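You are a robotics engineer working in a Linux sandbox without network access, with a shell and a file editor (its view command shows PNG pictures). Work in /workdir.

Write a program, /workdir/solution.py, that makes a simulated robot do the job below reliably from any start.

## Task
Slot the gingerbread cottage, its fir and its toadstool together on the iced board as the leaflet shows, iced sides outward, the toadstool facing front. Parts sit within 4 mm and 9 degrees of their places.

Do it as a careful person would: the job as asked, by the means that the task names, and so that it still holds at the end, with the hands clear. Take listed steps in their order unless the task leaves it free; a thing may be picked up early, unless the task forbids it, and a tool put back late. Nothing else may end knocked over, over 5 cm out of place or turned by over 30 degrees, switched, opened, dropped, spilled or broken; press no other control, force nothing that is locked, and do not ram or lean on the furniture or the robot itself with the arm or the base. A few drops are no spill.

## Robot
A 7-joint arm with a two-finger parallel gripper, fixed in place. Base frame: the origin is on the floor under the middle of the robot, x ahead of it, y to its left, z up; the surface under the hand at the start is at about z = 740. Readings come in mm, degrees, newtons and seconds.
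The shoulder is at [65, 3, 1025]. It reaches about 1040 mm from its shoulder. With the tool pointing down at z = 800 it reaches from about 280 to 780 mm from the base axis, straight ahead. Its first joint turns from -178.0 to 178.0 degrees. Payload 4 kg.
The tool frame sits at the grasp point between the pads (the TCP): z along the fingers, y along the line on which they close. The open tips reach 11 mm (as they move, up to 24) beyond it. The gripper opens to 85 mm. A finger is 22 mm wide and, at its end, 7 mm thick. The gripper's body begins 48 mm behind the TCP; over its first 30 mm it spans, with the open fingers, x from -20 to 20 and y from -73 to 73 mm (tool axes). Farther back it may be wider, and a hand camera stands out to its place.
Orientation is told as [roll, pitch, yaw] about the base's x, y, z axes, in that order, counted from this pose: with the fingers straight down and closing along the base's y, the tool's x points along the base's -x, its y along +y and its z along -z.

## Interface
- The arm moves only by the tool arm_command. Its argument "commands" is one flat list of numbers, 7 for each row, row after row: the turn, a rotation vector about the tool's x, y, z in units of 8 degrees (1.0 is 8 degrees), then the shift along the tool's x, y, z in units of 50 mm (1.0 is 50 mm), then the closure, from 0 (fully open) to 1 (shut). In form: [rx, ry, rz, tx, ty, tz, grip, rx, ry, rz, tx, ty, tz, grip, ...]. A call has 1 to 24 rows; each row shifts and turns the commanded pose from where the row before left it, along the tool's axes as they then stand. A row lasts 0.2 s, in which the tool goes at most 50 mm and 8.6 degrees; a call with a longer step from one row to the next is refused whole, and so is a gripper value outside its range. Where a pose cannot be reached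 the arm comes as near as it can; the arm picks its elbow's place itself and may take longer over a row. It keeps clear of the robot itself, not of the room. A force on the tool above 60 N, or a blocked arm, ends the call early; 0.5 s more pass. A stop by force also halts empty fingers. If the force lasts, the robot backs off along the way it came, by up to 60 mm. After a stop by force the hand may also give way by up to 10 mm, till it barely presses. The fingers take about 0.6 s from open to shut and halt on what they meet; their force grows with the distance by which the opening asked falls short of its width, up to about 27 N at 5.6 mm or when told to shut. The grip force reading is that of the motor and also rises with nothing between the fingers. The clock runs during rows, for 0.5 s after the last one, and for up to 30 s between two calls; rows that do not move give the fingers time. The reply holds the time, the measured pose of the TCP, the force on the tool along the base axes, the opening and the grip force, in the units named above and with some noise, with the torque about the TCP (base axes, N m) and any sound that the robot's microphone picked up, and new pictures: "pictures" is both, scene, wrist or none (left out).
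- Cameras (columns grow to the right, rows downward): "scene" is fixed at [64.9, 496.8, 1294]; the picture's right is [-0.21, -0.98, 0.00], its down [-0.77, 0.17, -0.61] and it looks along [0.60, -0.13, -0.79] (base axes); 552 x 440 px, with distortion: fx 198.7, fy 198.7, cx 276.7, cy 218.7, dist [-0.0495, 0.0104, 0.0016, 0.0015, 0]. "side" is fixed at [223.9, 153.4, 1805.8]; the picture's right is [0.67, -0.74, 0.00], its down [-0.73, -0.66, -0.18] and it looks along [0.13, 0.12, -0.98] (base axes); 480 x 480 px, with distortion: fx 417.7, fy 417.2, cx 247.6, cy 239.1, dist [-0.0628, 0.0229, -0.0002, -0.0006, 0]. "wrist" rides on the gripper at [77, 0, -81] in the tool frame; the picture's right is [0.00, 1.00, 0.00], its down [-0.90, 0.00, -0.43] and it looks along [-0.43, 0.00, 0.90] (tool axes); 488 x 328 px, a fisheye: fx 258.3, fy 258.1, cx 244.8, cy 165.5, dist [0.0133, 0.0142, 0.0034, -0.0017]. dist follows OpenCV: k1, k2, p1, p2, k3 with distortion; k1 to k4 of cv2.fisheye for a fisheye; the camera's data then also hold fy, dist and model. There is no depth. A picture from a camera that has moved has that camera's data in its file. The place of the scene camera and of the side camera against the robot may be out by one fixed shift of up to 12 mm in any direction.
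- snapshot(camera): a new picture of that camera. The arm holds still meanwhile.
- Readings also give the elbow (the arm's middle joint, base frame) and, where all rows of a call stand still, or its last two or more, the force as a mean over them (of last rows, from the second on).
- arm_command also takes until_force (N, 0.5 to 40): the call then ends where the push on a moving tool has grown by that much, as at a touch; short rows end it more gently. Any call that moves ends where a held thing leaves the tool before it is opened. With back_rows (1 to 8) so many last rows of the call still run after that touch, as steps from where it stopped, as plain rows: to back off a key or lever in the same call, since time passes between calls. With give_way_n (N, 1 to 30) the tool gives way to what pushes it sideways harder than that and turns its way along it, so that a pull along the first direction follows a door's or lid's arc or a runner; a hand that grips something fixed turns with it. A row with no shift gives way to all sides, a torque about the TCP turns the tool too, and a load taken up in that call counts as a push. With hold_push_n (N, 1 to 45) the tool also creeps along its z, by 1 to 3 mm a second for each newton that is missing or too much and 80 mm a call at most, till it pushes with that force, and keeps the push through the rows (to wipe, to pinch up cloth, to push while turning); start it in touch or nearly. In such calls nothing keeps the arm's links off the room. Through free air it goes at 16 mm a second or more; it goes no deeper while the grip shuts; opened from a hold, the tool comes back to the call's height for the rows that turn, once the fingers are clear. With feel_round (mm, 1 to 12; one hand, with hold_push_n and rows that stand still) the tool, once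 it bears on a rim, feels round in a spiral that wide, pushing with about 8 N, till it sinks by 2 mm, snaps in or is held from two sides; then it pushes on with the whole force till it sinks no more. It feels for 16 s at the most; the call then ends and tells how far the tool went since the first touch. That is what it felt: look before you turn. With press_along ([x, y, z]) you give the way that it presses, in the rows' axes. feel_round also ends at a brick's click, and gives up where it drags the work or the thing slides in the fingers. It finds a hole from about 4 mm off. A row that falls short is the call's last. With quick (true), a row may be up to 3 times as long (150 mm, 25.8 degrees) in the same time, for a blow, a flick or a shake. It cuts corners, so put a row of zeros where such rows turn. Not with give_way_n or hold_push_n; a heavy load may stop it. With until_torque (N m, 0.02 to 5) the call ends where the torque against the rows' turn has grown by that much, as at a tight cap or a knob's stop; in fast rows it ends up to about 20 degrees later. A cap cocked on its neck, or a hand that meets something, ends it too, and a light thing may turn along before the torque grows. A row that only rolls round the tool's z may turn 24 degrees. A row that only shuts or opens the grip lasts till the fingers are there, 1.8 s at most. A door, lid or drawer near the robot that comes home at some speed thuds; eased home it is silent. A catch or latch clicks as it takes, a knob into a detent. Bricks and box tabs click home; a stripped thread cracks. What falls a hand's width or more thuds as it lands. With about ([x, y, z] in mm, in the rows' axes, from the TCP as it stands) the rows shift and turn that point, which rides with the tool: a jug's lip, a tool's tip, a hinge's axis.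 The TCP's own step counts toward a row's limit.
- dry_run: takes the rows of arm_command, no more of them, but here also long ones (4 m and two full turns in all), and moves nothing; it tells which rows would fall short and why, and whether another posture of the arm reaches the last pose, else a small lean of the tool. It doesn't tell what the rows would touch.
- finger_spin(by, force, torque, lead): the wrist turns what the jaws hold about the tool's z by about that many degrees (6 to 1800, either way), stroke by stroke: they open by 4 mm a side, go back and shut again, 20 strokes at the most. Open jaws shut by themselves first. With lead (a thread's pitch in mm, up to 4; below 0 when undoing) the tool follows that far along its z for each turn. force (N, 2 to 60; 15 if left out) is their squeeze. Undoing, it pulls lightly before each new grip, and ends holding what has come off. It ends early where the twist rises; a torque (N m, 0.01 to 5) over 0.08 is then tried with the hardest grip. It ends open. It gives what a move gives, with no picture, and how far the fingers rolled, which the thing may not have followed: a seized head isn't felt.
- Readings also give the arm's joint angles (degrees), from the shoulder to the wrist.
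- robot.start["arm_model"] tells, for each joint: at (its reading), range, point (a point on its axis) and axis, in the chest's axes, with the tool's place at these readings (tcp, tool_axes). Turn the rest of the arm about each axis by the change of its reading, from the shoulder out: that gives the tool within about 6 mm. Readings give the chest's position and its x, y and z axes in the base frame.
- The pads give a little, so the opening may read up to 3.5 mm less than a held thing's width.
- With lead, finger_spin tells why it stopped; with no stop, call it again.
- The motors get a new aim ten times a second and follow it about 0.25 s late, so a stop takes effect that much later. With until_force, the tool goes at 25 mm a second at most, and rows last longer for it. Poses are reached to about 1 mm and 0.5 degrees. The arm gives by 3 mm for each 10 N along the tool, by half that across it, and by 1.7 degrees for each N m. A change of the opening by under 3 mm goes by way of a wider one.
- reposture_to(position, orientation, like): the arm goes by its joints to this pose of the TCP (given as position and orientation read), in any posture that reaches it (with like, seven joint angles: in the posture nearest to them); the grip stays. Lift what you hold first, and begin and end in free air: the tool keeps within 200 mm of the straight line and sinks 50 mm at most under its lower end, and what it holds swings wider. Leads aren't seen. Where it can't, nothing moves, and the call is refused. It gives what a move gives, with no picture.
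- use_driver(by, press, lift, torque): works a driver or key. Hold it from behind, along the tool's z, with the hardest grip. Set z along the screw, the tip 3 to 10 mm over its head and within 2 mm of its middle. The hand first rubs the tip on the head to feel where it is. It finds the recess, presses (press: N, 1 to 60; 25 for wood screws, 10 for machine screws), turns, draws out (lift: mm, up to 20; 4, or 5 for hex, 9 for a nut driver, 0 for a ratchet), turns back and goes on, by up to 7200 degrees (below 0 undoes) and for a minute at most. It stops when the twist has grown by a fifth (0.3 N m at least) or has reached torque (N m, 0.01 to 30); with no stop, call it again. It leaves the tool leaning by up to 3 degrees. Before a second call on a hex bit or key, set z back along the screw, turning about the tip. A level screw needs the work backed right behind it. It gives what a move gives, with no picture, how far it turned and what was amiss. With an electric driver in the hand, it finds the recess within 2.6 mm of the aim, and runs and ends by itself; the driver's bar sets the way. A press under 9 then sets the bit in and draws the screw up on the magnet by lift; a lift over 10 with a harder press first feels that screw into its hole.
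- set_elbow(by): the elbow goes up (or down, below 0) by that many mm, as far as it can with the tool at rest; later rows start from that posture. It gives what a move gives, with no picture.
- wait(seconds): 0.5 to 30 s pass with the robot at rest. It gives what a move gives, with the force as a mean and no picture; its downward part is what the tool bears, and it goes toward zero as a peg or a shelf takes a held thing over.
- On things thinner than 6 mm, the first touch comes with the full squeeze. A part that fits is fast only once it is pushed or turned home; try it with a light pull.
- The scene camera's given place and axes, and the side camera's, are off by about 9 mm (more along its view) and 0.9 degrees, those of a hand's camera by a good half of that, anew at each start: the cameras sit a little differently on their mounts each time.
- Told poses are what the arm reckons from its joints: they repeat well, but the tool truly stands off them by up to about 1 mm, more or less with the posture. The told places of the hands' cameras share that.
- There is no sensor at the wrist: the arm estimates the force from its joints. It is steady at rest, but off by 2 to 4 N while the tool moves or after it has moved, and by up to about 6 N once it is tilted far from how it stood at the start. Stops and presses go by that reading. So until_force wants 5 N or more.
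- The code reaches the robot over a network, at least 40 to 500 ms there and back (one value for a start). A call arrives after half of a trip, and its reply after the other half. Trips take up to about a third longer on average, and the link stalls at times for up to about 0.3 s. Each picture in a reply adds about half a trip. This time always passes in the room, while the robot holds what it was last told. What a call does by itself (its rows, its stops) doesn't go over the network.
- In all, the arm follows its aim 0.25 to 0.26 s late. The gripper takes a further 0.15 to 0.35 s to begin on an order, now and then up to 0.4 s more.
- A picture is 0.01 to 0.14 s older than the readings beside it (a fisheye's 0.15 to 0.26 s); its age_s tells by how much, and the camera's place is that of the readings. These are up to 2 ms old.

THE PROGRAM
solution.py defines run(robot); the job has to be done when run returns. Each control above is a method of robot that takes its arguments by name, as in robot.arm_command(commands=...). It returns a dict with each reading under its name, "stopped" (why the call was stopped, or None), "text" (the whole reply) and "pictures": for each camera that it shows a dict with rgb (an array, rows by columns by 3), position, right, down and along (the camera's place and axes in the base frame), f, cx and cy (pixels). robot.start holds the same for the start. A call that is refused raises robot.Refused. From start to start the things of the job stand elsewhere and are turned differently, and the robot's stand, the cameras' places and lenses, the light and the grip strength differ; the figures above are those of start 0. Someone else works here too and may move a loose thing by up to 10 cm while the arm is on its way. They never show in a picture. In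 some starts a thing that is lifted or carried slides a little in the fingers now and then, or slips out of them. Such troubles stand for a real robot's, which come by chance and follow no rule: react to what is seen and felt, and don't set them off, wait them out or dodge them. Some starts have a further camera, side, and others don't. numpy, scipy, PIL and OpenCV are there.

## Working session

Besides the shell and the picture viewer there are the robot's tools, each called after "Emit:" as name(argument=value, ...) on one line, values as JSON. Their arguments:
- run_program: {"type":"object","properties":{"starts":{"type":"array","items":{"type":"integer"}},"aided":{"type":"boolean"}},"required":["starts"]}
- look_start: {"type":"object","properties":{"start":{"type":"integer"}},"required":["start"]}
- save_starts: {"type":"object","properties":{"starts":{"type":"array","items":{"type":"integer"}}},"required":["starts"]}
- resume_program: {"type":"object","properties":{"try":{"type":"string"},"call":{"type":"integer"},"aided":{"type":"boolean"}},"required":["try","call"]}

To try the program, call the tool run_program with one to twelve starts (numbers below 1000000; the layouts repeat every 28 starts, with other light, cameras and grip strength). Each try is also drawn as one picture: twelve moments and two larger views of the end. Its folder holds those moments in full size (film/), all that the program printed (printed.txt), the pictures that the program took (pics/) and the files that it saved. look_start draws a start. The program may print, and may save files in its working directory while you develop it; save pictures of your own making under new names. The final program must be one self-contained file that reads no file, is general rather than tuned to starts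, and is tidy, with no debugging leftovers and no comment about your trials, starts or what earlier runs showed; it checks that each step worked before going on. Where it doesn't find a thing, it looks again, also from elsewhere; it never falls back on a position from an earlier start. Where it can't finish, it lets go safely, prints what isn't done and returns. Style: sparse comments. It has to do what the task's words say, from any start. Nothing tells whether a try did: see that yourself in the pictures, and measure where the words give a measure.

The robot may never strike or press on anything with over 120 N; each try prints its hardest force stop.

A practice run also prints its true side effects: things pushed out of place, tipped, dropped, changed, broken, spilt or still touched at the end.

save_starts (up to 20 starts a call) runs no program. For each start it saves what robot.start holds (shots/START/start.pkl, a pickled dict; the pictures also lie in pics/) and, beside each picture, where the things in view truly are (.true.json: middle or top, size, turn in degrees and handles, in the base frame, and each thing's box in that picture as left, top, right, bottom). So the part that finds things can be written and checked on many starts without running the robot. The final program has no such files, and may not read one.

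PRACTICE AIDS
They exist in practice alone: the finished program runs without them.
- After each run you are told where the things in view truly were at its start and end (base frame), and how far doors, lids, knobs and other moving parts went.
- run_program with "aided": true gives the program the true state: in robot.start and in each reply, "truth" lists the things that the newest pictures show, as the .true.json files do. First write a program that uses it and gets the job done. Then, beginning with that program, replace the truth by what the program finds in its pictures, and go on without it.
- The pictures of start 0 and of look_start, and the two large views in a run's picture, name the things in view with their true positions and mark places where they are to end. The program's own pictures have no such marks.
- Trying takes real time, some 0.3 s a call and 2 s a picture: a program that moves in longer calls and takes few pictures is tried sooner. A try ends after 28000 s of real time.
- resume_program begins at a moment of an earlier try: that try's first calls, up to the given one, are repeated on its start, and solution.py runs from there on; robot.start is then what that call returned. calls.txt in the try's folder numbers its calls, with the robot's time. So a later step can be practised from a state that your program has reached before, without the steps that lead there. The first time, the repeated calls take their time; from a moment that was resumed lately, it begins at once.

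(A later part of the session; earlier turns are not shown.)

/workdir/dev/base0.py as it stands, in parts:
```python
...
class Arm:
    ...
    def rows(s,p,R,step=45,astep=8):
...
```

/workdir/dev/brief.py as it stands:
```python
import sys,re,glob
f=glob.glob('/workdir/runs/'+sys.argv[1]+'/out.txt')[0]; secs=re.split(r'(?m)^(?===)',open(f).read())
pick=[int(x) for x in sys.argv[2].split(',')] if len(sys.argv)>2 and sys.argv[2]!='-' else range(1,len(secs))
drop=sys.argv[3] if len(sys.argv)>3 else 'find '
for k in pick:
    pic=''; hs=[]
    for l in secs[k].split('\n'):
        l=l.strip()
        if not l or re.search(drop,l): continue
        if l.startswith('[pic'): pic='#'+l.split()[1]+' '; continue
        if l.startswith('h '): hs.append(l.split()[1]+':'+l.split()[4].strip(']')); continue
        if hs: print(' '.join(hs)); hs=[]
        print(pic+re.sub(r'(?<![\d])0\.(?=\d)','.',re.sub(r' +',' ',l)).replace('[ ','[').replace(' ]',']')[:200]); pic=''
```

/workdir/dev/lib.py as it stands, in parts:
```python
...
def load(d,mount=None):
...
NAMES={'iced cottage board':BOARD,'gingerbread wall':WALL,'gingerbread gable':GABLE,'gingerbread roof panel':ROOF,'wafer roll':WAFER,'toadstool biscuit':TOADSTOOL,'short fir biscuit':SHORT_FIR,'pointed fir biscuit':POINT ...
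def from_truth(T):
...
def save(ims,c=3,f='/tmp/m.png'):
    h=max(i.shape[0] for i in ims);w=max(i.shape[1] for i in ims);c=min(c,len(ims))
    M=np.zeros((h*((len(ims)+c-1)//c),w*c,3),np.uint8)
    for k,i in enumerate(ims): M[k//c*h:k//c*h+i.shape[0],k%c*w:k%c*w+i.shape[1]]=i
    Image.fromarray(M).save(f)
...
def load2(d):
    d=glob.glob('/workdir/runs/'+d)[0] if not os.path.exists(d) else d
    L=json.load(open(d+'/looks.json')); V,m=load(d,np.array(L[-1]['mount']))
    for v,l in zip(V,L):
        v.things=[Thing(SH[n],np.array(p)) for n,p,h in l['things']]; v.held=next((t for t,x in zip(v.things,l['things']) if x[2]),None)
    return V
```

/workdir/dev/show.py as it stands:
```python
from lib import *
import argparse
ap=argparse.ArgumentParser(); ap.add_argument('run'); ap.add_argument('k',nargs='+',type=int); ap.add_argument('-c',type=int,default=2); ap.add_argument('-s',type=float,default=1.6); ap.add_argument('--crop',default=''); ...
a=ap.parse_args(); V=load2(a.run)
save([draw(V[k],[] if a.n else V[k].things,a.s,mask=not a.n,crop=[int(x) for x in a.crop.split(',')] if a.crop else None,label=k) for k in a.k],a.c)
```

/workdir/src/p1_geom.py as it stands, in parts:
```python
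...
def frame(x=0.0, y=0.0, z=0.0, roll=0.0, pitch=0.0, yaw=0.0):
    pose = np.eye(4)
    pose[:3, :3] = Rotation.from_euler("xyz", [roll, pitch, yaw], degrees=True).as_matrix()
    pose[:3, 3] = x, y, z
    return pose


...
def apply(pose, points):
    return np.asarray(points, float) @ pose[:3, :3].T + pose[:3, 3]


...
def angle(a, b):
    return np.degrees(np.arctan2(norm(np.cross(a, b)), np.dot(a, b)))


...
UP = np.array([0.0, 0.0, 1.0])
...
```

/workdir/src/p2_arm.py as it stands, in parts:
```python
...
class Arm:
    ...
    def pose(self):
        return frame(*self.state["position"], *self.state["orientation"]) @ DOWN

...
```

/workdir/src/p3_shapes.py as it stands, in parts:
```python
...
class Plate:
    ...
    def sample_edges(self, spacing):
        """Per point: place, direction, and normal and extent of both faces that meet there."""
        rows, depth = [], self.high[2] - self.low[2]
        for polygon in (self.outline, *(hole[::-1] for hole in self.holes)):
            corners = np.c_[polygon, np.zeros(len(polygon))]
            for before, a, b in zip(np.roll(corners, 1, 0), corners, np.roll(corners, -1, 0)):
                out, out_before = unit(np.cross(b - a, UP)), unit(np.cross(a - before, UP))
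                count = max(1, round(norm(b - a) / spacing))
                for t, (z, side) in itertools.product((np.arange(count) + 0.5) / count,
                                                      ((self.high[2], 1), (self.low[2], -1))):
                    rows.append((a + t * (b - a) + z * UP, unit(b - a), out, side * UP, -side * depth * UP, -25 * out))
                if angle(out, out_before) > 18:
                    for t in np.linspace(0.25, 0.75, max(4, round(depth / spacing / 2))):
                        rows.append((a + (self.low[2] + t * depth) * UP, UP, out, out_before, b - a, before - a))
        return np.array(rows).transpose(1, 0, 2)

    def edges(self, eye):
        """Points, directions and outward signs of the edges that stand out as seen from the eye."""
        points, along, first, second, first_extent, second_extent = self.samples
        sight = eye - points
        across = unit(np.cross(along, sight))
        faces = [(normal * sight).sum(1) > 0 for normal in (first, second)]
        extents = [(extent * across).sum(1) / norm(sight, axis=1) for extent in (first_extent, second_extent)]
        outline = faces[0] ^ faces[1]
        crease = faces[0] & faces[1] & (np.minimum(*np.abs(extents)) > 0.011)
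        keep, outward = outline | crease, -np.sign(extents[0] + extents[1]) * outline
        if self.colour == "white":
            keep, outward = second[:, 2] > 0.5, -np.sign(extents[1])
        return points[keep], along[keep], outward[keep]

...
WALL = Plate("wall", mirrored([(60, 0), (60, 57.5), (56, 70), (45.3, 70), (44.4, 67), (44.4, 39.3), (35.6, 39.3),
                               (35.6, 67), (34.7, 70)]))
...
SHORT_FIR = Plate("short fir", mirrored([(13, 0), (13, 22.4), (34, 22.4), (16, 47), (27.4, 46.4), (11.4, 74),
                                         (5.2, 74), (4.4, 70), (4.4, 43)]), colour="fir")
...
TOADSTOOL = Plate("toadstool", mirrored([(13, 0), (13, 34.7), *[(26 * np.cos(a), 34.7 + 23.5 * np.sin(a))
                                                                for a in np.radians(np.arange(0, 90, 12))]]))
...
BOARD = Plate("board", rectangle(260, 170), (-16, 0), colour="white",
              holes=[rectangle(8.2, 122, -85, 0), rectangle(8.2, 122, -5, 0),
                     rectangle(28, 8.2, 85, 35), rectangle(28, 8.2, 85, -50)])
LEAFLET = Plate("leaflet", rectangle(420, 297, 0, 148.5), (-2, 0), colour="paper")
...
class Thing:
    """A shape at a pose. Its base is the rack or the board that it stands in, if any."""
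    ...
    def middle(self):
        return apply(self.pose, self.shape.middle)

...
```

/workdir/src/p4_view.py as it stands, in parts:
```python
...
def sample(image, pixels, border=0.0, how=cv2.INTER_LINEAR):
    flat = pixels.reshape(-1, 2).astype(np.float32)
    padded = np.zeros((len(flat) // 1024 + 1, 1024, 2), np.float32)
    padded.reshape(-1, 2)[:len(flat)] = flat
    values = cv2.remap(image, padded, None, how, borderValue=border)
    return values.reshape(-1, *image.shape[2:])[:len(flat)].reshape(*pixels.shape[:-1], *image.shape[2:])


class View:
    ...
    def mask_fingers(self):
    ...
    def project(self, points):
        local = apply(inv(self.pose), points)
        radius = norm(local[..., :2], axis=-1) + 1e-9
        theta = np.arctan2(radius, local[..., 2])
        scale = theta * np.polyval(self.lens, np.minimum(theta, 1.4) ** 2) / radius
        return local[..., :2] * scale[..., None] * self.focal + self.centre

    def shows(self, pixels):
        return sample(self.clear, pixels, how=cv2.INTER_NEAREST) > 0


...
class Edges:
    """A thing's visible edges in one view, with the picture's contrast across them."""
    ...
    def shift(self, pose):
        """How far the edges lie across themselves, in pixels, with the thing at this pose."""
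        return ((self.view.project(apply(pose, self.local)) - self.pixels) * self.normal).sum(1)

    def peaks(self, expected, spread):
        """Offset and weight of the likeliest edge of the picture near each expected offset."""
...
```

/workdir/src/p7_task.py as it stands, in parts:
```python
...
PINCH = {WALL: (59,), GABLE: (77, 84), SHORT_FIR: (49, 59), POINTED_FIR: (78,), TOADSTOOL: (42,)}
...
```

View /tmp/m.png

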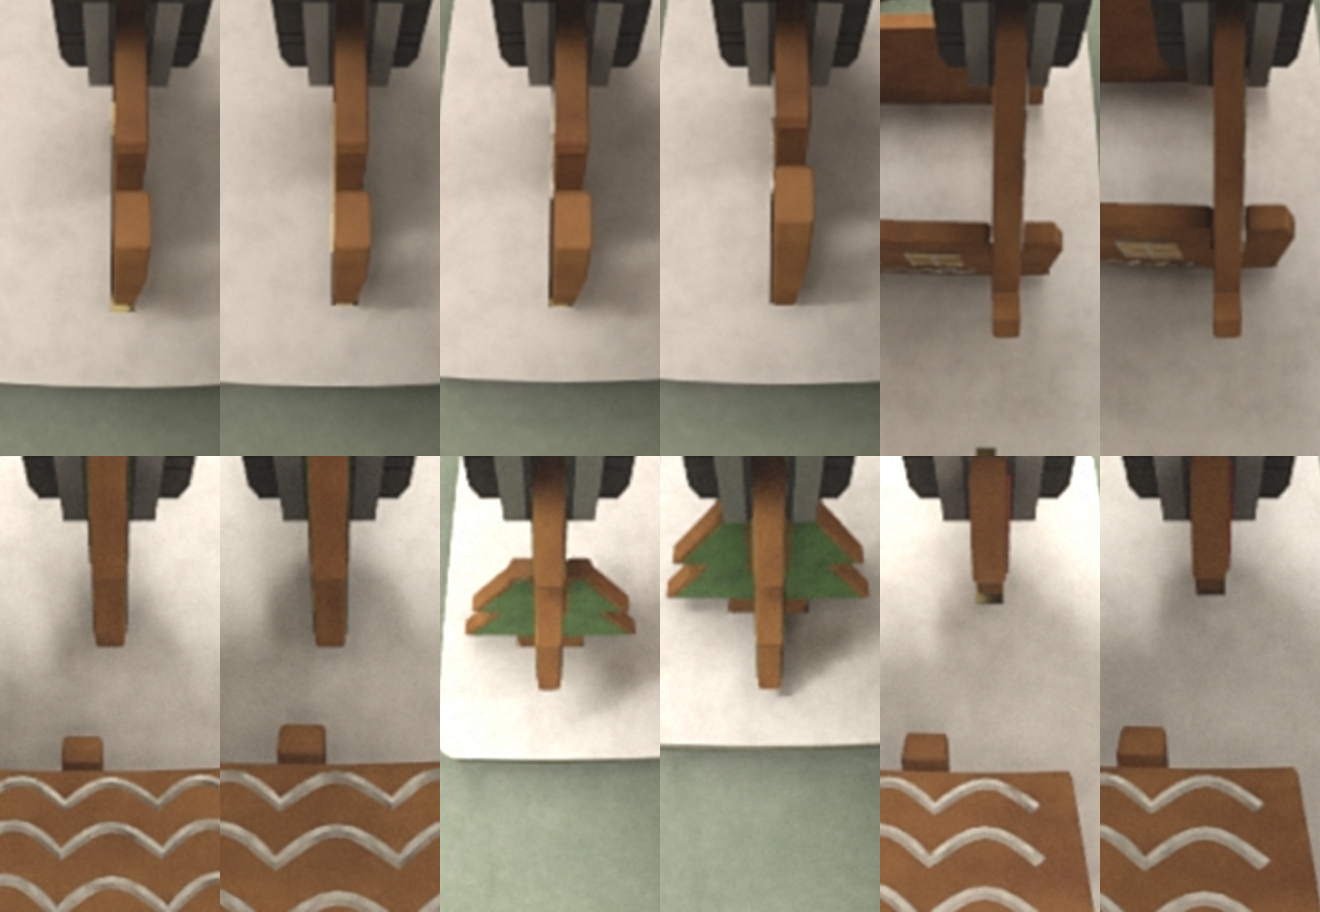

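```bash
cd /workdir; python - <<'E'
import re
s=open('src/p3_shapes.py').read()
s=s.replace("""                if angle(out, out_before) > 18:
                    for t in np.linspace(0.25, 0.75, max(4, round(depth / spacing / 2))):
                        rows.append((a + (self.low[2] + t * depth) * UP, UP, out, out_before, b - a, before - a))
""","""                for t in np.linspace(0.25, 0.75, max(4, round(depth / spacing / 2))):
                    rows.append((a + (self.low[2] + t * depth) * UP, UP, out, out_before, b - a, before - a))
""")
s=s.replace("crease = faces[0] & faces[1] & (np.minimum(*np.abs(extents)) > 0.011)","crease = faces[0] & faces[1] & (np.minimum(*np.abs(extents)) > 0.011) & ((first * second).sum(1) < 0.95)")
open('src/p3_shapes.py','w').write(s)
E
cat > dev/t_slide.py <<'E'
from lib import *
for run in sys.argv[1:]:
    V=load2(run)
    for k,v in enumerate(V):
        if v.held is None or v.held.shape not in PINCH: continue
        p=v.held
        if V[k-1].held is None:
            rel=inv(v.tool)@p.pose; ks=[k-1,k]; print(run,p.shape.name)
        else: ks=[k]
        for j in ks:
            v=V[j]; v.opening=6.7; v.mask_fingers(); e=Edges(Thing(p.shape,v.tool@rel),v,[],10)
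            c=abs(e.local[:,2])<3; o,w=e.peaks(np.zeros(len(c)),2.5)
            U=np.unique(e.local[c,:2].round(1),axis=0)
            if j==k-1: print('    ',*[str(u) for u in U])
            print('  ',j,*['%5.1f(%.1f)'%(np.median(o[m]),np.mean(w[m])) for u in U for m in [c&(norm(e.local[:,:2]-u,axis=1)<.2)]])
E
cd dev; export OMP_NUM_THREADS=1; python t_slide.py 016_start0 016_start9 016_start6 | cut -c1-130
```

```text
016_start0 wall
     [-60.   0.] [-56.  70.] [-45.3  70. ] [-35.6  39.3] [-34.7  70. ] [34.7 70. ] [45.3 70. ] [56. 70.]
   24  -1.3(0.6)  -1.2(0.4)  -2.0(0.4)  -1.9(0.4)  -1.5(0.2)  -0.3(0.9)  -0.8(0.9)  -0.3(0.9)
   25  -1.2(0.7)  -0.8(0.4)  -2.6(0.7)  -2.5(0.6)  -0.8(0.3)  -0.1(0.9)  -0.1(0.9)   0.1(0.9)
   26  -1.1(1.0)  -1.6(0.7)  -2.7(0.9)  -2.5(0.9)  -1.5(0.6)  -0.0(1.0)  -0.1(0.9)  -0.4(1.0)
   27  -0.9(1.0)  -1.8(0.7)  -2.6(0.9)  -2.5(0.9)  -1.4(0.6)  -0.0(1.0)  -0.1(0.9)   0.0(0.9)
   28  -1.5(1.0)  -1.6(0.7)  -2.6(0.9)  -2.5(0.9)  -1.5(0.6)  -0.0(0.9)  -0.1(0.9)   0.0(0.9)
016_start0 wall
     [-56.  70.] [-45.3  70. ] [-34.7  70. ] [34.7 70. ] [35.6 39.3] [45.3 70. ] [56. 70.] [60.  0.]
   34   0.2(0.8)   0.4(0.7)  -0.1(0.3)   1.1(0.2)  -0.3(0.7)  -0.0(0.7)  -0.2(0.3)   0.1(0.8)
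   35  -0.5(0.8)   0.0(0.3)  -0.7(0.1)  -0.4(0.1)  -0.7(0.7)  -0.5(0.8)   1.0(0.2)   0.0(0.8)
   36   0.0(1.0)  -0.1(0.8)  -0.3(0.9)   0.7(0.5)   1.9(0.9)   2.1(0.9)   0.6(0.7)   0.1(1.0)
   37  -0.4(0.9)  -0.1(0.9)  -0.2(0.9)   0.4(0.5)   1.9(0.9)   2.1(0.9)   0.6(0.8)  -0.4(1.0)
   38   0.9(0.9)  -1.1(0.9)   3.6(1.0)   1.0(0.1)   0.3(0.0)   0.3(0.0)  -0.1(0.1)  -0.2(1.0)
016_start0 gable
     [-72.2  50.5] [-67.1  54. ] [-60.8  47.9] [ 0. 99.] [60.8 47.9] [72.2 50.5]
   44  -0.8(0.7)   1.5(0.2)  -1.6(0.2)  -0.2(0.9)  -0.1(0.8)   1.4(1.0)
   45  -0.5(0.8)   1.7(0.3)  -0.3(0.3)  -0.0(0.9)   0.0(0.9)   1.5(1.0)
   46  -0.6(1.0)  -0.2(0.8)  -0.0(0.7)  -0.2(0.2)   1.0(0.2)   1.4(0.8)
   47  -0.6(1.0)  -0.1(0.8)  -0.1(0.6)  -0.2(0.2)   1.6(0.2)   1.4(1.0)
   48  -0.6(1.0)  -0.2(0.9)  -0.0(0.8)  -1.1(0.4)   0.6(0.1)   1.2(1.0)
016_start0 gable
     [-72.2  50.5] [-67.1  54. ] [-60.8  47.9] [ 0. 99.] [60.8 47.9] [72.2 50.5]
   54  -0.5(0.7)   1.4(0.3)  -1.3(0.2)  -0.9(0.9)  -1.3(0.8)  -0.2(1.0)
   55  -0.3(0.8)   1.8(0.3)  -1.1(0.2)  -0.8(0.9)  -0.8(0.8)   0.7(1.0)
   56  -0.5(1.0)   1.2(0.6)  -1.3(0.6)  -0.6(0.9)  -0.8(0.9)   0.8(1.0)
   57  -0.5(1.0)   1.1(0.6)  -1.5(0.6)  -0.7(0.9)  -0.9(0.9)   1.2(0.9)
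   58  -0.4(1.0)   1.2(0.5)  -1.3(0.5)  -0.5(0.9)  -0.8(0.8)  -0.5(0.9)
   59  -0.5(1.0)   1.2(0.6)  -1.4(0.6)  -0.3(0.9)  -0.8(0.9)   0.8(1.0)
   60  -0.4(1.0)   1.1(0.6)  -1.3(0.6)  -0.1(0.9)  -0.9(0.9)   1.2(0.9)
   61  -0.4(1.0)   1.3(0.5)  -1.5(0.5)   0.3(1.0)  -0.5(0.9)   1.1(1.0)
016_start9 wall
     [-60.   0.] [-56.  70.] [-45.3  70. ] [-35.6  39.3] [-34.7  70. ] [34.7 70. ] [45.3 70. ] [56. 70.]
   24  -0.4(0.6)   0.3(0.4)  -2.4(0.6)  -3.6(0.6)   0.1(0.3)   0.5(1.0)   0.5(0.9)   0.9(1.0)
   25  -0.4(0.7)  -0.2(0.4)  -1.7(0.4)  -1.2(0.4)   0.3(0.3)   1.3(1.0)   1.0(0.9)   0.4(1.0)
   26  -0.2(1.0)  -1.6(0.7)  -0.2(0.8)  -1.4(0.8)  -0.1(0.7)   1.3(1.0)   1.1(0.9)   1.5(0.9)
   27   0.7(1.0)  -1.3(0.7)  -0.0(0.8)  -1.3(0.8)  -0.1(0.6)   1.3(1.0)   1.2(0.9)   1.5(0.9)
   28  -0.4(1.0)  -1.5(0.7)  -0.1(0.8)  -1.4(0.8)  -0.1(0.6)   1.3(1.0)   1.1(0.9)   1.5(0.9)
016_start9 wall
     [-56.  70.] [-45.3  70. ] [-34.7  70. ] [34.7 70. ] [35.6 39.3] [45.3 70. ] [56. 70.] [60.  0.]
   34   1.0(0.8)   0.7(0.4)   0.9(0.8)  -1.1(0.3)   2.8(0.8)   1.9(0.8)   2.2(0.3)   1.5(0.9)
   35   0.6(0.8)   0.2(0.3)   0.5(0.5)  -3.6(0.4)   2.8(0.9)   1.8(0.9)   1.5(0.3)   1.4(0.9)
   36   0.4(0.8)   0.3(0.8)   0.6(1.0)  -0.6(0.7)   4.2(0.9)   2.3(0.9)   3.1(0.7)   1.6(1.0)
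   37   0.4(0.9)   0.5(0.8)   0.6(1.0)   2.6(0.7)   3.5(0.8)   2.4(0.9)   2.3(0.6)   0.9(1.0)
   38   0.3(0.9)   0.4(0.8)   0.6(1.0)   2.6(0.6)   3.1(0.6)   2.3(0.8)   3.5(0.7)   1.7(1.0)
016_start9 gable
     [-72.2  50.5] [-67.1  54. ] [-60.8  47.9] [ 0. 99.] [60.8 47.9] [72.2 50.5]
   44  -0.7(0.8)  -0.7(0.3)  -2.0(0.2)  -0.4(0.9)  -0.6(0.8)   0.4(0.9)
   45  -0.7(0.9)   1.4(0.4)  -0.8(0.1)   0.5(0.9)   0.0(0.8)   1.5(1.0)
   46  -0.8(1.0)   1.0(0.5)  -1.9(0.6)   0.8(1.0)   0.9(0.7)   1.4(1.0)
   47  -0.7(1.0)   1.1(0.5)  -1.8(0.6)   0.7(1.0)  -0.1(0.7)   1.5(0.9)
   48  -1.0(1.0)   1.3(0.4)  -2.1(0.4)   1.8(1.0)   0.2(0.8)   1.5(1.0)
016_start9 gable
     [ 0. 99.] [60.8 47.9] [67.1 54. ] [72.2 50.5]
   54   0.8(0.9)   0.9(0.6)   0.6(0.8)   0.9(0.9)
   55  -0.3(1.0)   1.0(0.6)   0.4(0.8)   1.0(0.9)
   56  -0.3(1.0)   2.0(0.5)  -1.4(0.4)   1.1(1.0)
   57  -0.4(1.0)   2.2(0.6)  -1.4(0.4)   1.0(1.0)
   58  -0.4(1.0)   2.4(0.4)  -1.4(0.4)   1.1(1.0)
016_start9 short fir
     [-34.   22.4] [-27.4  46.4] [-11.4  74. ] [-5.2 74. ] [ 5.2 74. ] [11.4 74. ]
   94  -1.2(0.9)  -0.4(0.4)  -0.8(0.3)   0.3(0.9)  -1.2(0.1)  -0.8(1.0)
   95  -1.2(0.8)  -0.2(0.3)  -0.4(0.4)   1.0(0.9)  -1.1(0.3)  -0.3(1.0)
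   96  -1.0(1.0)   0.8(0.3)   0.6(0.8)   0.9(0.7)  -0.6(0.7)  -0.3(1.0)
   97  -1.0(1.0)  -0.1(0.4)   0.5(0.7)   0.9(0.7)  -0.3(0.5)  -0.3(1.0)
   98  -0.9(1.0)   0.2(0.5)   0.2(0.8)   0.7(0.6)  -0.4(0.5)  -0.4(1.0)
016_start9 pointed fir
     [-34.   12.2] [-27.5  36.5] [-20.4  58.6] [-2. 90.] [ 2. 90.]
   104  -0.1(0.7)  -0.9(0.3)   0.2(0.3)   1.4(0.1)  -0.2(1.0)
   105   0.1(0.9)   0.2(0.2)   0.1(0.4)   0.2(0.2)   0.6(1.0)
   106   0.0(1.0)   0.7(0.6)   0.3(0.7)  -0.6(0.1)   0.6(1.0)
   107  -0.0(1.0)   0.5(0.6)   0.2(0.8)  -1.0(0.1)   0.6(1.0)
   108  -0.9(1.0)  -0.8(0.8)   0.2(0.7)   0.7(0.1)  -0.2(1.0)
016_start9 toadstool
     [-26.   34.7] [-13.   0.] [17.4 52.2]
   114  -1.2(0.9)  -1.0(0.4)   0.7(1.0)
   115  -0.0(0.5)  -0.8(1.0)   1.5(1.0)
   116   4.9(1.0)  -0.8(1.0)   1.4(1.0)
   117  -0.1(0.7)   2.1(0.9)   1.4(1.0)
   118  -2.6(0.7)  -0.3(1.0)  -1.6(1.0)
   119   3.4(1.0)  -2.3(1.0)  -2.0(1.0)
   120  -1.5(0.4)   3.4(1.0)  -2.1(1.0)
   121   4.9(1.0)  -0.8(1.0)  -0.4(0.7)
   122   2.4(1.0)  -3.4(1.0)   0.1(0.8)
   123   2.4(0.7)   3.1(1.0)   0.6(0.7)
   124   0.9(1.0)  -4.8(1.0)  -0.4(0.7)
016_start6 wall
     [-60.   0.] [-56.  70.] [-45.3  70. ] [-34.7  70. ] [34.7 70. ] [45.3 70. ] [56. 70.]
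   24  -0.2(0.8)   1.6(0.7)   0.6(0.7)   1.9(0.2)   0.6(0.7)   0.4(0.9)   0.5(0.9)
   25   0.2(0.8)   1.6(0.7)   0.1(0.8)   0.1(0.3)   0.6(0.8)   0.4(0.9)   0.6(1.0)
   26  -0.1(1.0)   0.8(0.7)   0.2(0.9)   1.4(0.4)   0.6(1.0)   0.3(0.9)   0.2(1.0)
   27   1.0(1.0)   0.9(0.7)   0.3(0.9)   1.4(0.4)   0.6(0.8)   0.3(0.9)   0.6(0.9)
   28  -0.2(1.0)   0.7(0.7)   0.3(0.9)   0.9(0.4)   0.6(1.0)   0.3(0.9)   0.6(0.9)
016_start6 wall
     [-56.  70.] [-45.3  70. ] [-34.7  70. ] [34.7 70. ] [45.3 70. ] [56. 70.] [60.  0.]
   34  -0.7(0.9)  -0.3(0.7)  -0.6(0.9)   2.0(0.3)  -1.0(0.9)  -0.6(0.6)   0.2(0.9)
   35  -0.0(0.9)  -0.1(0.6)  -0.5(0.8)   2.0(0.2)  -1.0(0.9)  -0.2(0.5)   0.1(0.9)
   36  -0.0(1.0)  -0.1(0.9)  -0.5(1.0)  -0.2(0.5)   0.0(0.9)   0.4(0.7)   0.8(1.0)
   37   2.9(1.0)  -0.1(0.9)  -0.5(1.0)  -0.4(0.5)   0.1(0.9)   0.2(0.7)  -1.5(1.0)
   38  -0.3(0.2)  -0.1(0.9)  -0.5(1.0)  -0.3(0.5)   0.1(0.9)   0.5(0.7)   0.9(1.0)
016_start6 gable
     [-72.2  50.5] [-67.1  54. ] [-60.8  47.9] [ 0. 99.] [60.8 47.9] [72.2 50.5]
   44  -0.4(0.9)  -0.1(0.4)  -2.0(0.3)  -0.2(0.9)   0.3(0.8)   0.1(0.9)
   45  -0.1(0.9)   1.8(0.5)  -1.8(0.4)   0.2(1.0)   0.6(0.8)   0.2(0.9)
   46  -0.2(1.0)   1.6(0.6)  -1.8(0.6)   0.2(1.0)  -1.5(0.9)  -2.4(1.0)
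   47  -0.1(1.0)   1.7(0.5)  -2.0(0.5)   0.2(1.0)  -1.5(0.8)  -0.7(1.0)
   48  -0.1(1.0)   1.7(0.4)  -2.0(0.5)   1.0(0.8)  -1.2(0.8)   0.4(1.0)
016_start6 gable
     [-72.2  50.5] [-67.1  54. ] [-60.8  47.9] [ 0. 99.] [72.2 50.5]
   54  -0.0(0.8)   0.1(0.3)  -1.6(0.3)   0.3(1.0)   0.6(0.9)
   55  -0.2(0.9)   1.9(0.4)  -1.6(0.2)   1.4(0.7)  -0.5(0.9)
   56  -0.5(1.0)  -0.1(0.8)  -0.1(0.7)   1.4(0.9)   0.5(0.9)
   57  -0.5(1.0)  -0.2(0.8)  -0.2(0.8)   1.4(0.9)   0.5(0.9)
   58  -0.3(1.0)  -0.1(0.8)  -0.0(0.8)   1.4(0.8)   0.7(1.0)
016_start6 short fir
     [-34.   22.4] [-27.4  46.4] [-11.4  74. ] [-5.2 74. ] [ 5.2 74. ] [11.4 74. ]
   99  -0.8(0.9)   0.1(0.4)  -0.2(0.6)   0.3(0.9)  -1.1(0.8)  -0.9(1.0)
   100   0.0(0.6)  -0.0(0.8)   1.0(0.9)   1.0(0.9)  -0.5(0.6)  -0.2(1.0)
   101  -0.6(1.0)  -0.1(0.6)   0.9(0.8)   1.0(0.9)  -0.5(0.7)  -0.2(1.0)
   102  -0.5(1.0)  -0.1(0.6)   0.9(0.8)   1.1(0.9)  -0.4(0.7)  -0.2(0.8)
   103  -0.3(1.0)  -0.1(0.6)   1.0(0.7)   1.1(0.9)  -0.4(0.6)  -0.3(0.8)
016_start6 pointed fir
     [-34.   12.2] [-27.5  36.5] [-20.4  58.6] [-2. 90.] [ 2. 90.]
   109  -1.0(0.9)  -0.2(0.2)  -0.0(0.3)  -6.7(1.0)  -0.1(1.0)
   110  -0.9(0.9)   0.3(0.3)  -0.2(0.1)  -0.1(0.2)   0.2(1.0)
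   111  -1.0(1.0)   0.2(0.5)   0.0(0.6)  -6.4(1.0)   0.1(1.0)
   112  -1.0(1.0)   0.2(0.4)   0.1(0.6)  -6.4(1.0)   0.1(1.0)
   113  -1.0(1.0)   0.3(0.4)  -0.0(0.6)  -6.0(1.0)   0.5(1.0)
016_start6 toadstool
     [-17.4  52.2] [13.  0.] [26.  34.7]
   119  -0.4(1.0)   0.9(0.5)   0.0(1.0)
   120  -0.6(1.0)   0.0(0.9)  -0.0(0.6)
   121   2.8(0.9)   0.2(1.0)   0.0(0.4)
   122  -0.3(0.7)  -2.5(1.0)  -0.0(0.4)
   123  -0.6(1.0)   1.1(0.3)  -1.3(1.0)
```

```bash
cd /workdir; python dev/brief.py 016_start9 10 | cut -c1-150; cd dev; python show.py 016_start9 116 117 118 120 121 123 124 -c 7 -s 4 --crop 222,130,270,260 -n
```

```text
== toadstool call 461
#112 base short rack .79 [.21 .64 .11 .08 .02 .04]
refit toadstool 2 .78 [-.03 .12 -.18 .32 -.41 -.08]
plan .0 lean 0 0 pick [16.57 523.44 805.63 103.52 -.03 -.11] put [60.5 367.12 801.46 58.73 .03 -.09]
#113 refit toadstool 1 .77 [.34 .07 .04 .19 .18 -.03]
refit toadstool 3 .72 [-.5 .02 -.17 -.08 -.38 -.01]
settle 0 [-.17 .08 .04] [.03 .23 .22]
#114 squeeze 6.4 6.7 3.4 3.2
offset [-.24 .07 -.05 -.11 .1 .19] force [-.9, -1.8, 1.4]
#115 gauge .93 [-0. .1 -0. .13 -0. .06] 6.7 3.6
wide .81 [1.58 .12 .83 .13 -3.75 .06]
#116 gauge .83 [-0. .04 -0. .05 -0. .02] 6.7 3.4
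wide .81 [1.56 .06 .85 .03 -3.77 .01]
base board .85 [.23 -.1 .18 .01 -.02 .05]
#117 base board 1.0 [.08 -.08 -.03 -0. .01 -.03]
settle 4 [-.05 -.01 -.44] [-.03 .06 -.37]
12.0:1.9 10.5:1.7 9.0:5.8 7.5:4.6
#118 BLOCKED 7.5
#119 gauge .49 [0. -.03 -0. -.14 0. -.05] 6.7 3.0
wide .74 [1.62 -.13 -.88 -.03 -4.09 -.04]
base board .86 [-.15 .1 .07 0. -.01 .08]
#120 base board 1.0 [.55 -.07 -.04 -.01 .01 -.05]
settle 4 [-.03 .04 -.49] [-.01 .11 -.43]
12.0:1.2 10.5:1.7 9.0:1.6 7.5:3.2 6.0:4.3
#121 BLOCKED 6.0
#122 gauge .38 [-0. .03 -0. -.09 -0. -.02] 6.7 3.2
wide .76 [1.47 -.13 -1.6 -.02 -4.29 -.04]
base board .87 [-.41 -.13 .05 0. -.01 -.02]
#123 base board 1.0 [.2 .02 .07 .01 -.01 -.01]
settle 6 [.2 -.11 -.36] [.2 -.07 -.29]
12.0:1.4 10.5:1.1 9.0:1.2 7.5:1.4 6.0:0.7 4.5:1.1 3.0:1.9 1.8:1.8 0.5:2.0
#126 base board .95 [-.36 -.11 -.01 -.01 .05 -.01]
refit toadstool 2 .87 [.81 -.62 -.01 -.24 -.07 -.02]
RESULT toadstool [1.04 .25] [.81 -.62 -.01 -.24 -.07 -.02]
cpu 45 pics 127
```

View /tmp/m.png

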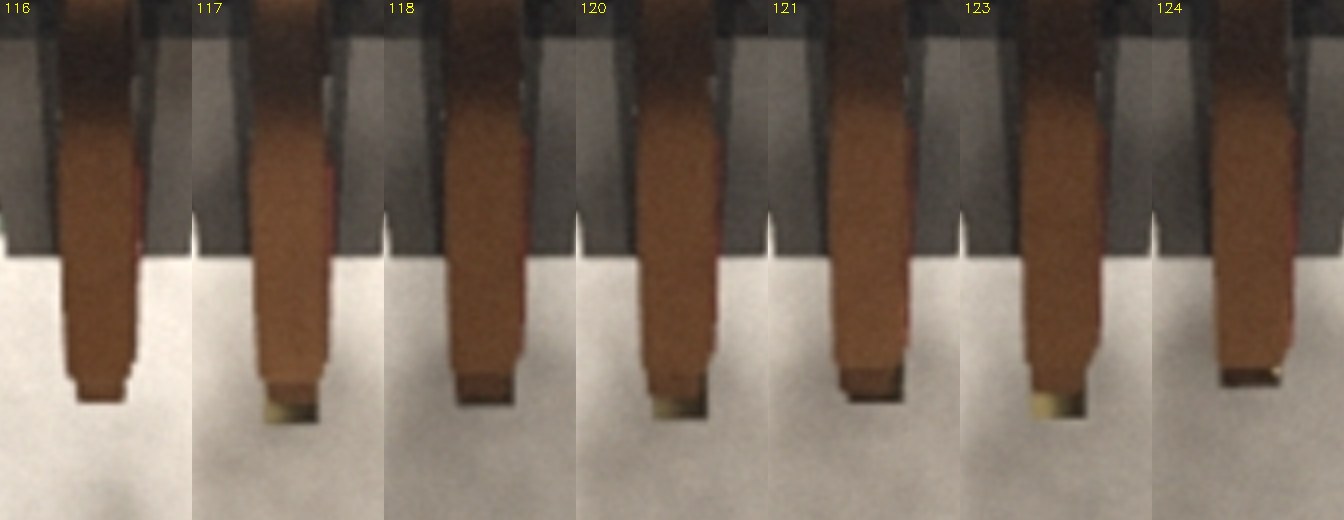

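```bash
cd /workdir; cat > dev/t_slots.py <<'E'
from lib import *
import collections
R=collections.defaultdict(list)
for run in sys.argv[1:]:
    V=load2(run)
    for k,v in enumerate(V):
        if k<16: continue
        for t in v.things:
            if t is v.held or norm(t.middle-v.pose[:3,3])>260 or t.shape not in (BOARD,WALL,TOADSTOOL,SHORT_FIR): continue
            e=Edges(t,v,v.things,4)
            if len(e.local)<20: continue
            o,w=e.peaks(np.zeros(len(e.local)),1.5)
            for ax,name in ((0,'x'),(1,'y')):
                d=np.zeros(3); d[ax]=1; r=e.shift(t.pose@frame(*d))
                for p,oo,ww,rr in zip(e.local,o,w,r):
                    if ww<.6 or abs(rr)<.7: continue
                    if t.shape is BOARD:
                        if ax==1 and abs(abs(p[1])-61)<.01: R['long end',p[1]].append(oo/rr)
                        if ax==0 and abs(abs(p[0]-85)-14)<.01 and abs(p[1])<80: R['short end',p[0]].append(oo/rr)
                        if ax==1 and 71<p[0]<99 and abs(p[1])<80: R['short side',p[1]].append(oo/rr)
                        if ax==0 and -100<p[0]<5 and abs(p[1])<60: R['long side',p[0]].append(oo/rr)
                    elif ax==0 and p[1]>1 and abs(p[0])==t.shape.outline[0,0] and p[1]<(50 if t.shape is WALL else 22): R[t.shape.name,0].append(oo/rr*np.sign(p[0]))
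for k in sorted(R): print(k[0],round(k[1],1),len(R[k]),np.percentile(R[k],[25,50,75]))
E
cd dev; export OMP_NUM_THREADS=1; python t_slots.py 016_start0 016_start9 016_start6 016_start8
```

```text
long end -61.0 146 [-0.02  0.12  0.37]
long end 61.0 192 [-0.38 -0.16  0.08]
long side -89.1 776 [-0.16  0.05  0.3 ]
long side -80.9 934 [-0.28 -0.08  0.1 ]
long side -9.1 953 [-0.07  0.09  0.28]
long side -0.9 977 [-0.27 -0.03  0.18]
short end 71.0 317 [-0.1   0.06  0.32]
short end 99.0 232 [-0.49 -0.29 -0.05]
short fir 0 329 [-0.51  0.09  0.76]
short side -54.1 405 [-0.01  0.19  0.46]
short side -45.9 387 [-0.39 -0.19  0.05]
short side 30.9 345 [-0.07  0.13  0.39]
short side 39.1 296 [-0.41 -0.18  0.03]
toadstool 0 415 [-0.77 -0.37  0.01]
wall 0 5064 [-0.57 -0.13  0.31]
```

```bash
cd /workdir; ls shots | wc -l; ls shots/0 shots/0/pics; cat > dev/t_obst.py <<'E'
from lib import *
sizes={}
for s in range(28):
    T={}
    for f in glob.glob(f'/workdir/shots/{s}/pics/*.true.json'):
        j=json.load(open(f)); j=j['things'] if isinstance(j,dict) else j
        for t in j: T[t['name'],tuple(t['centre'])]=t
    T=list(T.values()); K=[t for t in from_truth(T) if t.shape is not LEAFLET]; o=[]
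    for t in T:
        if t['name'] in NAMES: continue
        sizes[t['name']]=t['size']
        d,n=min((norm(k.middle[:2]-t['centre'][:2]),k.shape.name) for k in K)
        o.append((round(d),t['name'].replace('fountain','f'),n))
    print(s,sorted(o)[:3])
print(sizes)
E
cd dev; python t_obst.py
```

```text
28
shots/0:
pics
start.pkl

shots/0/pics:
000_scene.json
000_scene.png
000_scene.true.json
000_side.json
000_side.png
000_side.true.json
000_wrist.json
000_wrist.png
000_wrist.true.json
0 [(235, 'upper f column', 'toadstool')]
1 []
2 []
3 []
4 []
5 []
6 []
7 []
8 []
9 []
10 [(241, 'upper f column', 'wafer roll'), (323, 'lower f column', 'wafer roll')]
11 []
12 []
13 []
14 []
15 [(257, 'upper f column', 'pointed fir'), (341, 'lower f column', 'pointed fir'), (344, 'f basin', 'pointed fir')]
16 [(229, 'upper f column', 'toadstool'), (315, 'lower f column', 'toadstool')]
17 []
18 []
19 []
20 []
21 []
22 [(265, 'upper f column', 'toadstool'), (349, 'lower f column', 'toadstool')]
23 []
24 []
25 []
26 []
27 [(305, 'upper f column', 'toadstool'), (315, 'f basin', 'pointed fir'), (383, 'lower f column', 'short rack')]
{'upper fountain column': [43.0, 43.0, 79.0], 'lower fountain column': [43.0, 43.0, 95.0], 'fountain basin': [175.0, 175.0, 40.0], 'fountain auger': [23.0, 23.0, 146.0]}
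```

View /workdir/runs/016_start6/film.png

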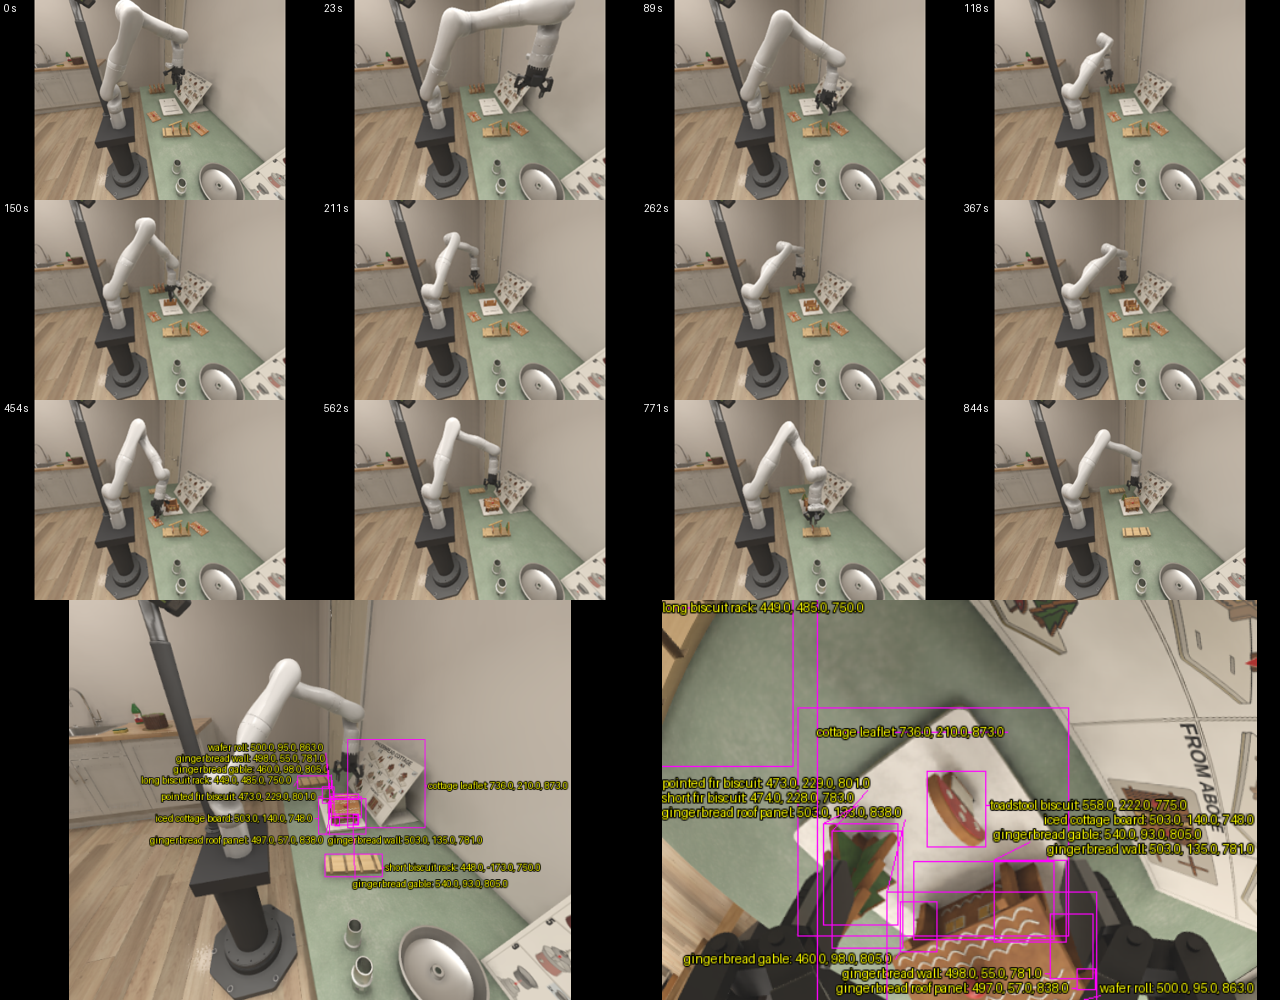

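```bash
cd /workdir; python dev/brief.py 016_start6 7 | cut -c1-130; cd dev; python show.py 016_start6 86 87 88 91 94 95 -c 3 -s 1.6 --crop 105,20,385,300
```

```text
== wafer roll call 324
#87 refit wafer roll 2 .91 [-.17 .1 -2.09 -0. .97 -.12]
plan 1.9 lean 0 0 pick [-11.49 426.33 766.09 24.74 .4 .55] put [12.27 449.98 881.95 -16.13 -.03 -.07]
#88 refit wafer roll 1 .99 [-1.54 .04 -.21 -0. -1.47 .09]
refit wafer roll 3 .94 [1.53 .04 .02 0. 1.3 -.07]
settle 0 [.54 .24 -.32] [.58 .33 .01]
#89 squeeze 11.4 12.1 1.6 2.3
offset [.23 -.2 -.45 -.19 .14 -.08] force [.6, 1.7, .9]
#90 gauge .88 [-.1 .13 -.03 -.5 -.07 -.05] 12.1 2.2
wide .85 [-2.29 -.08 -1.08 .33 2.29 .24]
#91 gauge .91 [.02 0. -0. -.01 -.11 .37] 12.1 1.7
wide .73 [-2.24 .16 -.84 -.61 2.14 .71]
base board .95 [.24 .01 .02 .04 -.01 .04]
#92 base board .93 [-.26 -.11 -.03 .07 .01 .04]
settle 0 [-0. -.1 .44] [.02 .26 .48]
5.0:1.8 3.5:1.8 2.0:1.7 0.5:4.2
#95 base board .97 [.29 .18 .13 .01 -.04 -.04]
refit wafer roll 2 .72 [-1.42 3.3 -1.29 0. -2.93 -.95]
RESULT wafer roll [3.82 3.08] [-1.42 3.3 -1.29 0. -2.93 -.95]
```

View /tmp/m.png

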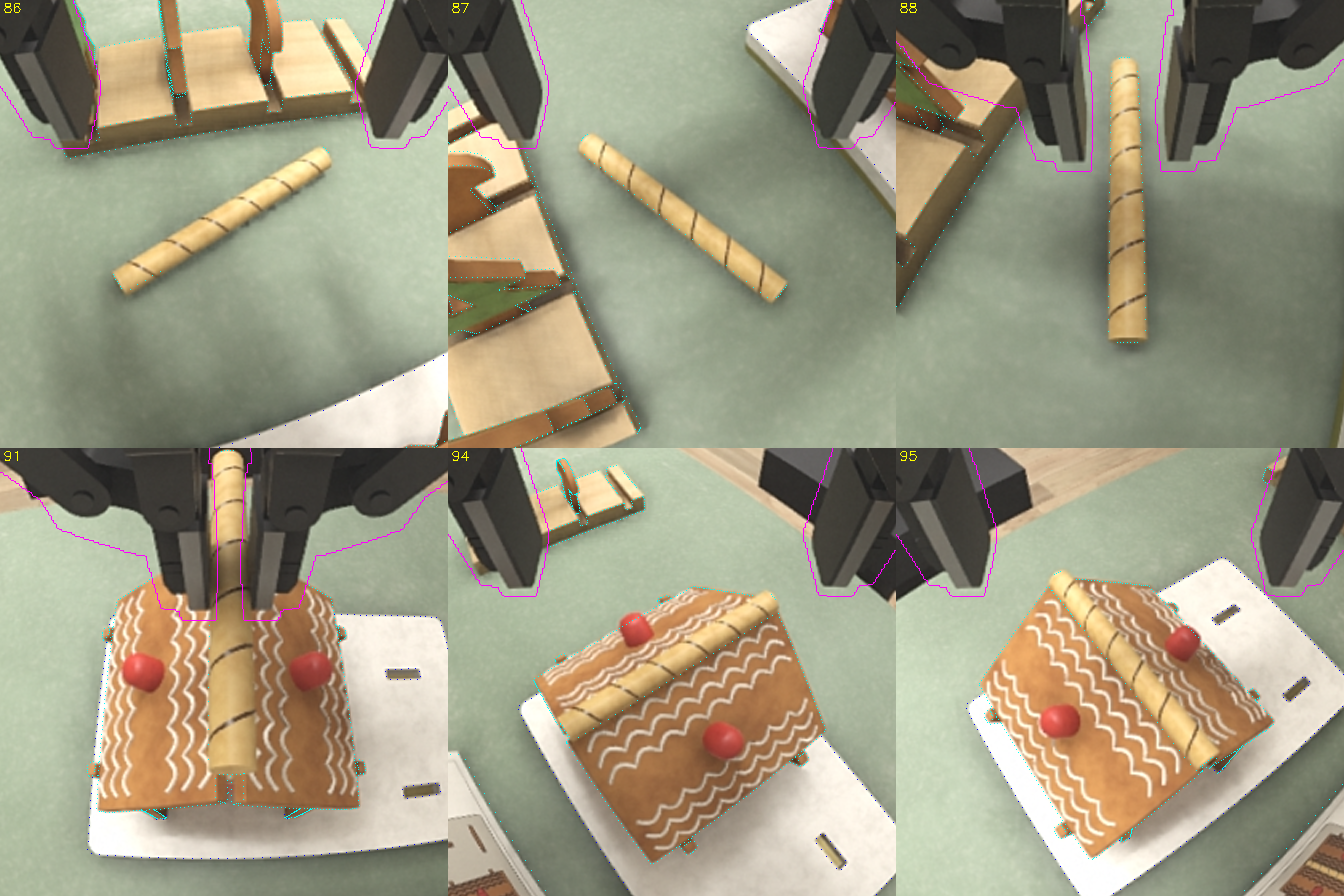

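```bash
cd /workdir; ls; ls *.png dev/*.png 2>/dev/null | head -20; cat > dev/leaf.py <<'E'
from lib import *
V=load2('016_start6'); L=[t for t in V[-1].things if t.shape is LEAFLET][0]
g=np.dstack([*np.meshgrid(np.arange(-215,215,.4),np.arange(300,-3,-.4))]); g=np.dstack([g,np.zeros(g.shape[:2])])
P=apply(L.pose,g)
sc=[(v.shows(v.project(P[::20,::20])).mean()/norm(v.pose[:3,3]-L.middle),k) for k,v in enumerate(V)]
k=max(sc)[1]; print(k); Image.fromarray(sample(V[k].rgb,V[k].project(P),how=cv2.INTER_CUBIC)).save('/tmp/m.png')
E
cd dev; python leaf.py
```

```text
build.sh
dev
pics
runs
shots
solution.py
src
start0
survey.py
survey2.py
125
```

View /tmp/m.png

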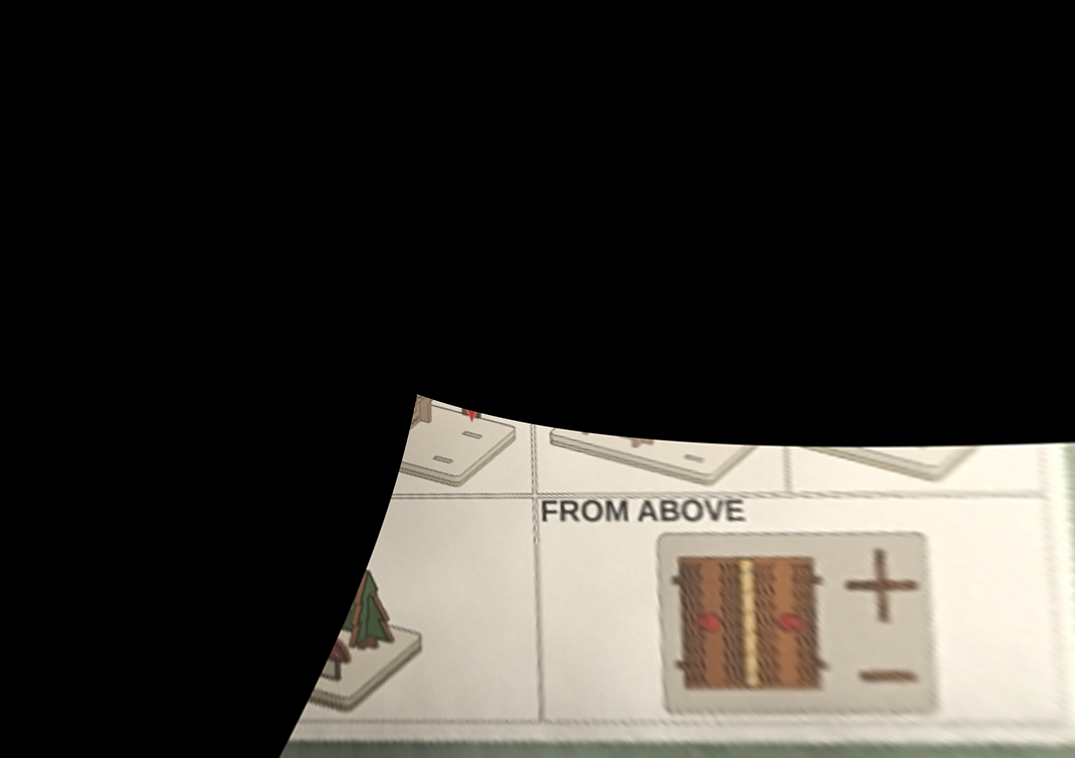

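```bash
cd /workdir; cat > dev/leaf.py <<'E'
from lib import *
g=np.dstack([*np.meshgrid(np.arange(-215,215,.4),np.arange(300,-3,-.4))]); g=np.dstack([g,np.zeros(g.shape[:2])])
out=np.zeros((*g.shape[:2],3),np.uint8); best=np.zeros(g.shape[:2])
for r in ('016_start6',):
  V=load2(r); L=[t for t in V[-1].things if t.shape is LEAFLET][0]; P=apply(L.pose,g)
  sc=sorted([(v.shows(v.project(P[::20,::20])).mean()**3/norm(v.pose[:3,3]-L.middle),k) for k,v in enumerate(V)])[::-1]
  print(sc[:5])
  for s,k in sc[:3][::-1]:
    px=V[k].project(P); m=V[k].shows(px); out[m]=sample(V[k].rgb,px,how=cv2.INTER_CUBIC)[m]
Image.fromarray(out).save('/tmp/m.png')
E
cd dev; python leaf.py; ls ../runs/00[0-3]*/pics | head -30; ls ../pics | head
```

```text
[(np.float64(0.0009959683298561904), 2), (np.float64(0.000328711699967663), 7), (np.float64(0.0002809485456930328), 10), (np.float64(0.00026179160020468705), 3), (np.float64(0.00014710198413452977), 81)]
000_scene.json
000_scene.png
000_side.json
000_side.png
000_wrist.json
000_wrist.png
```

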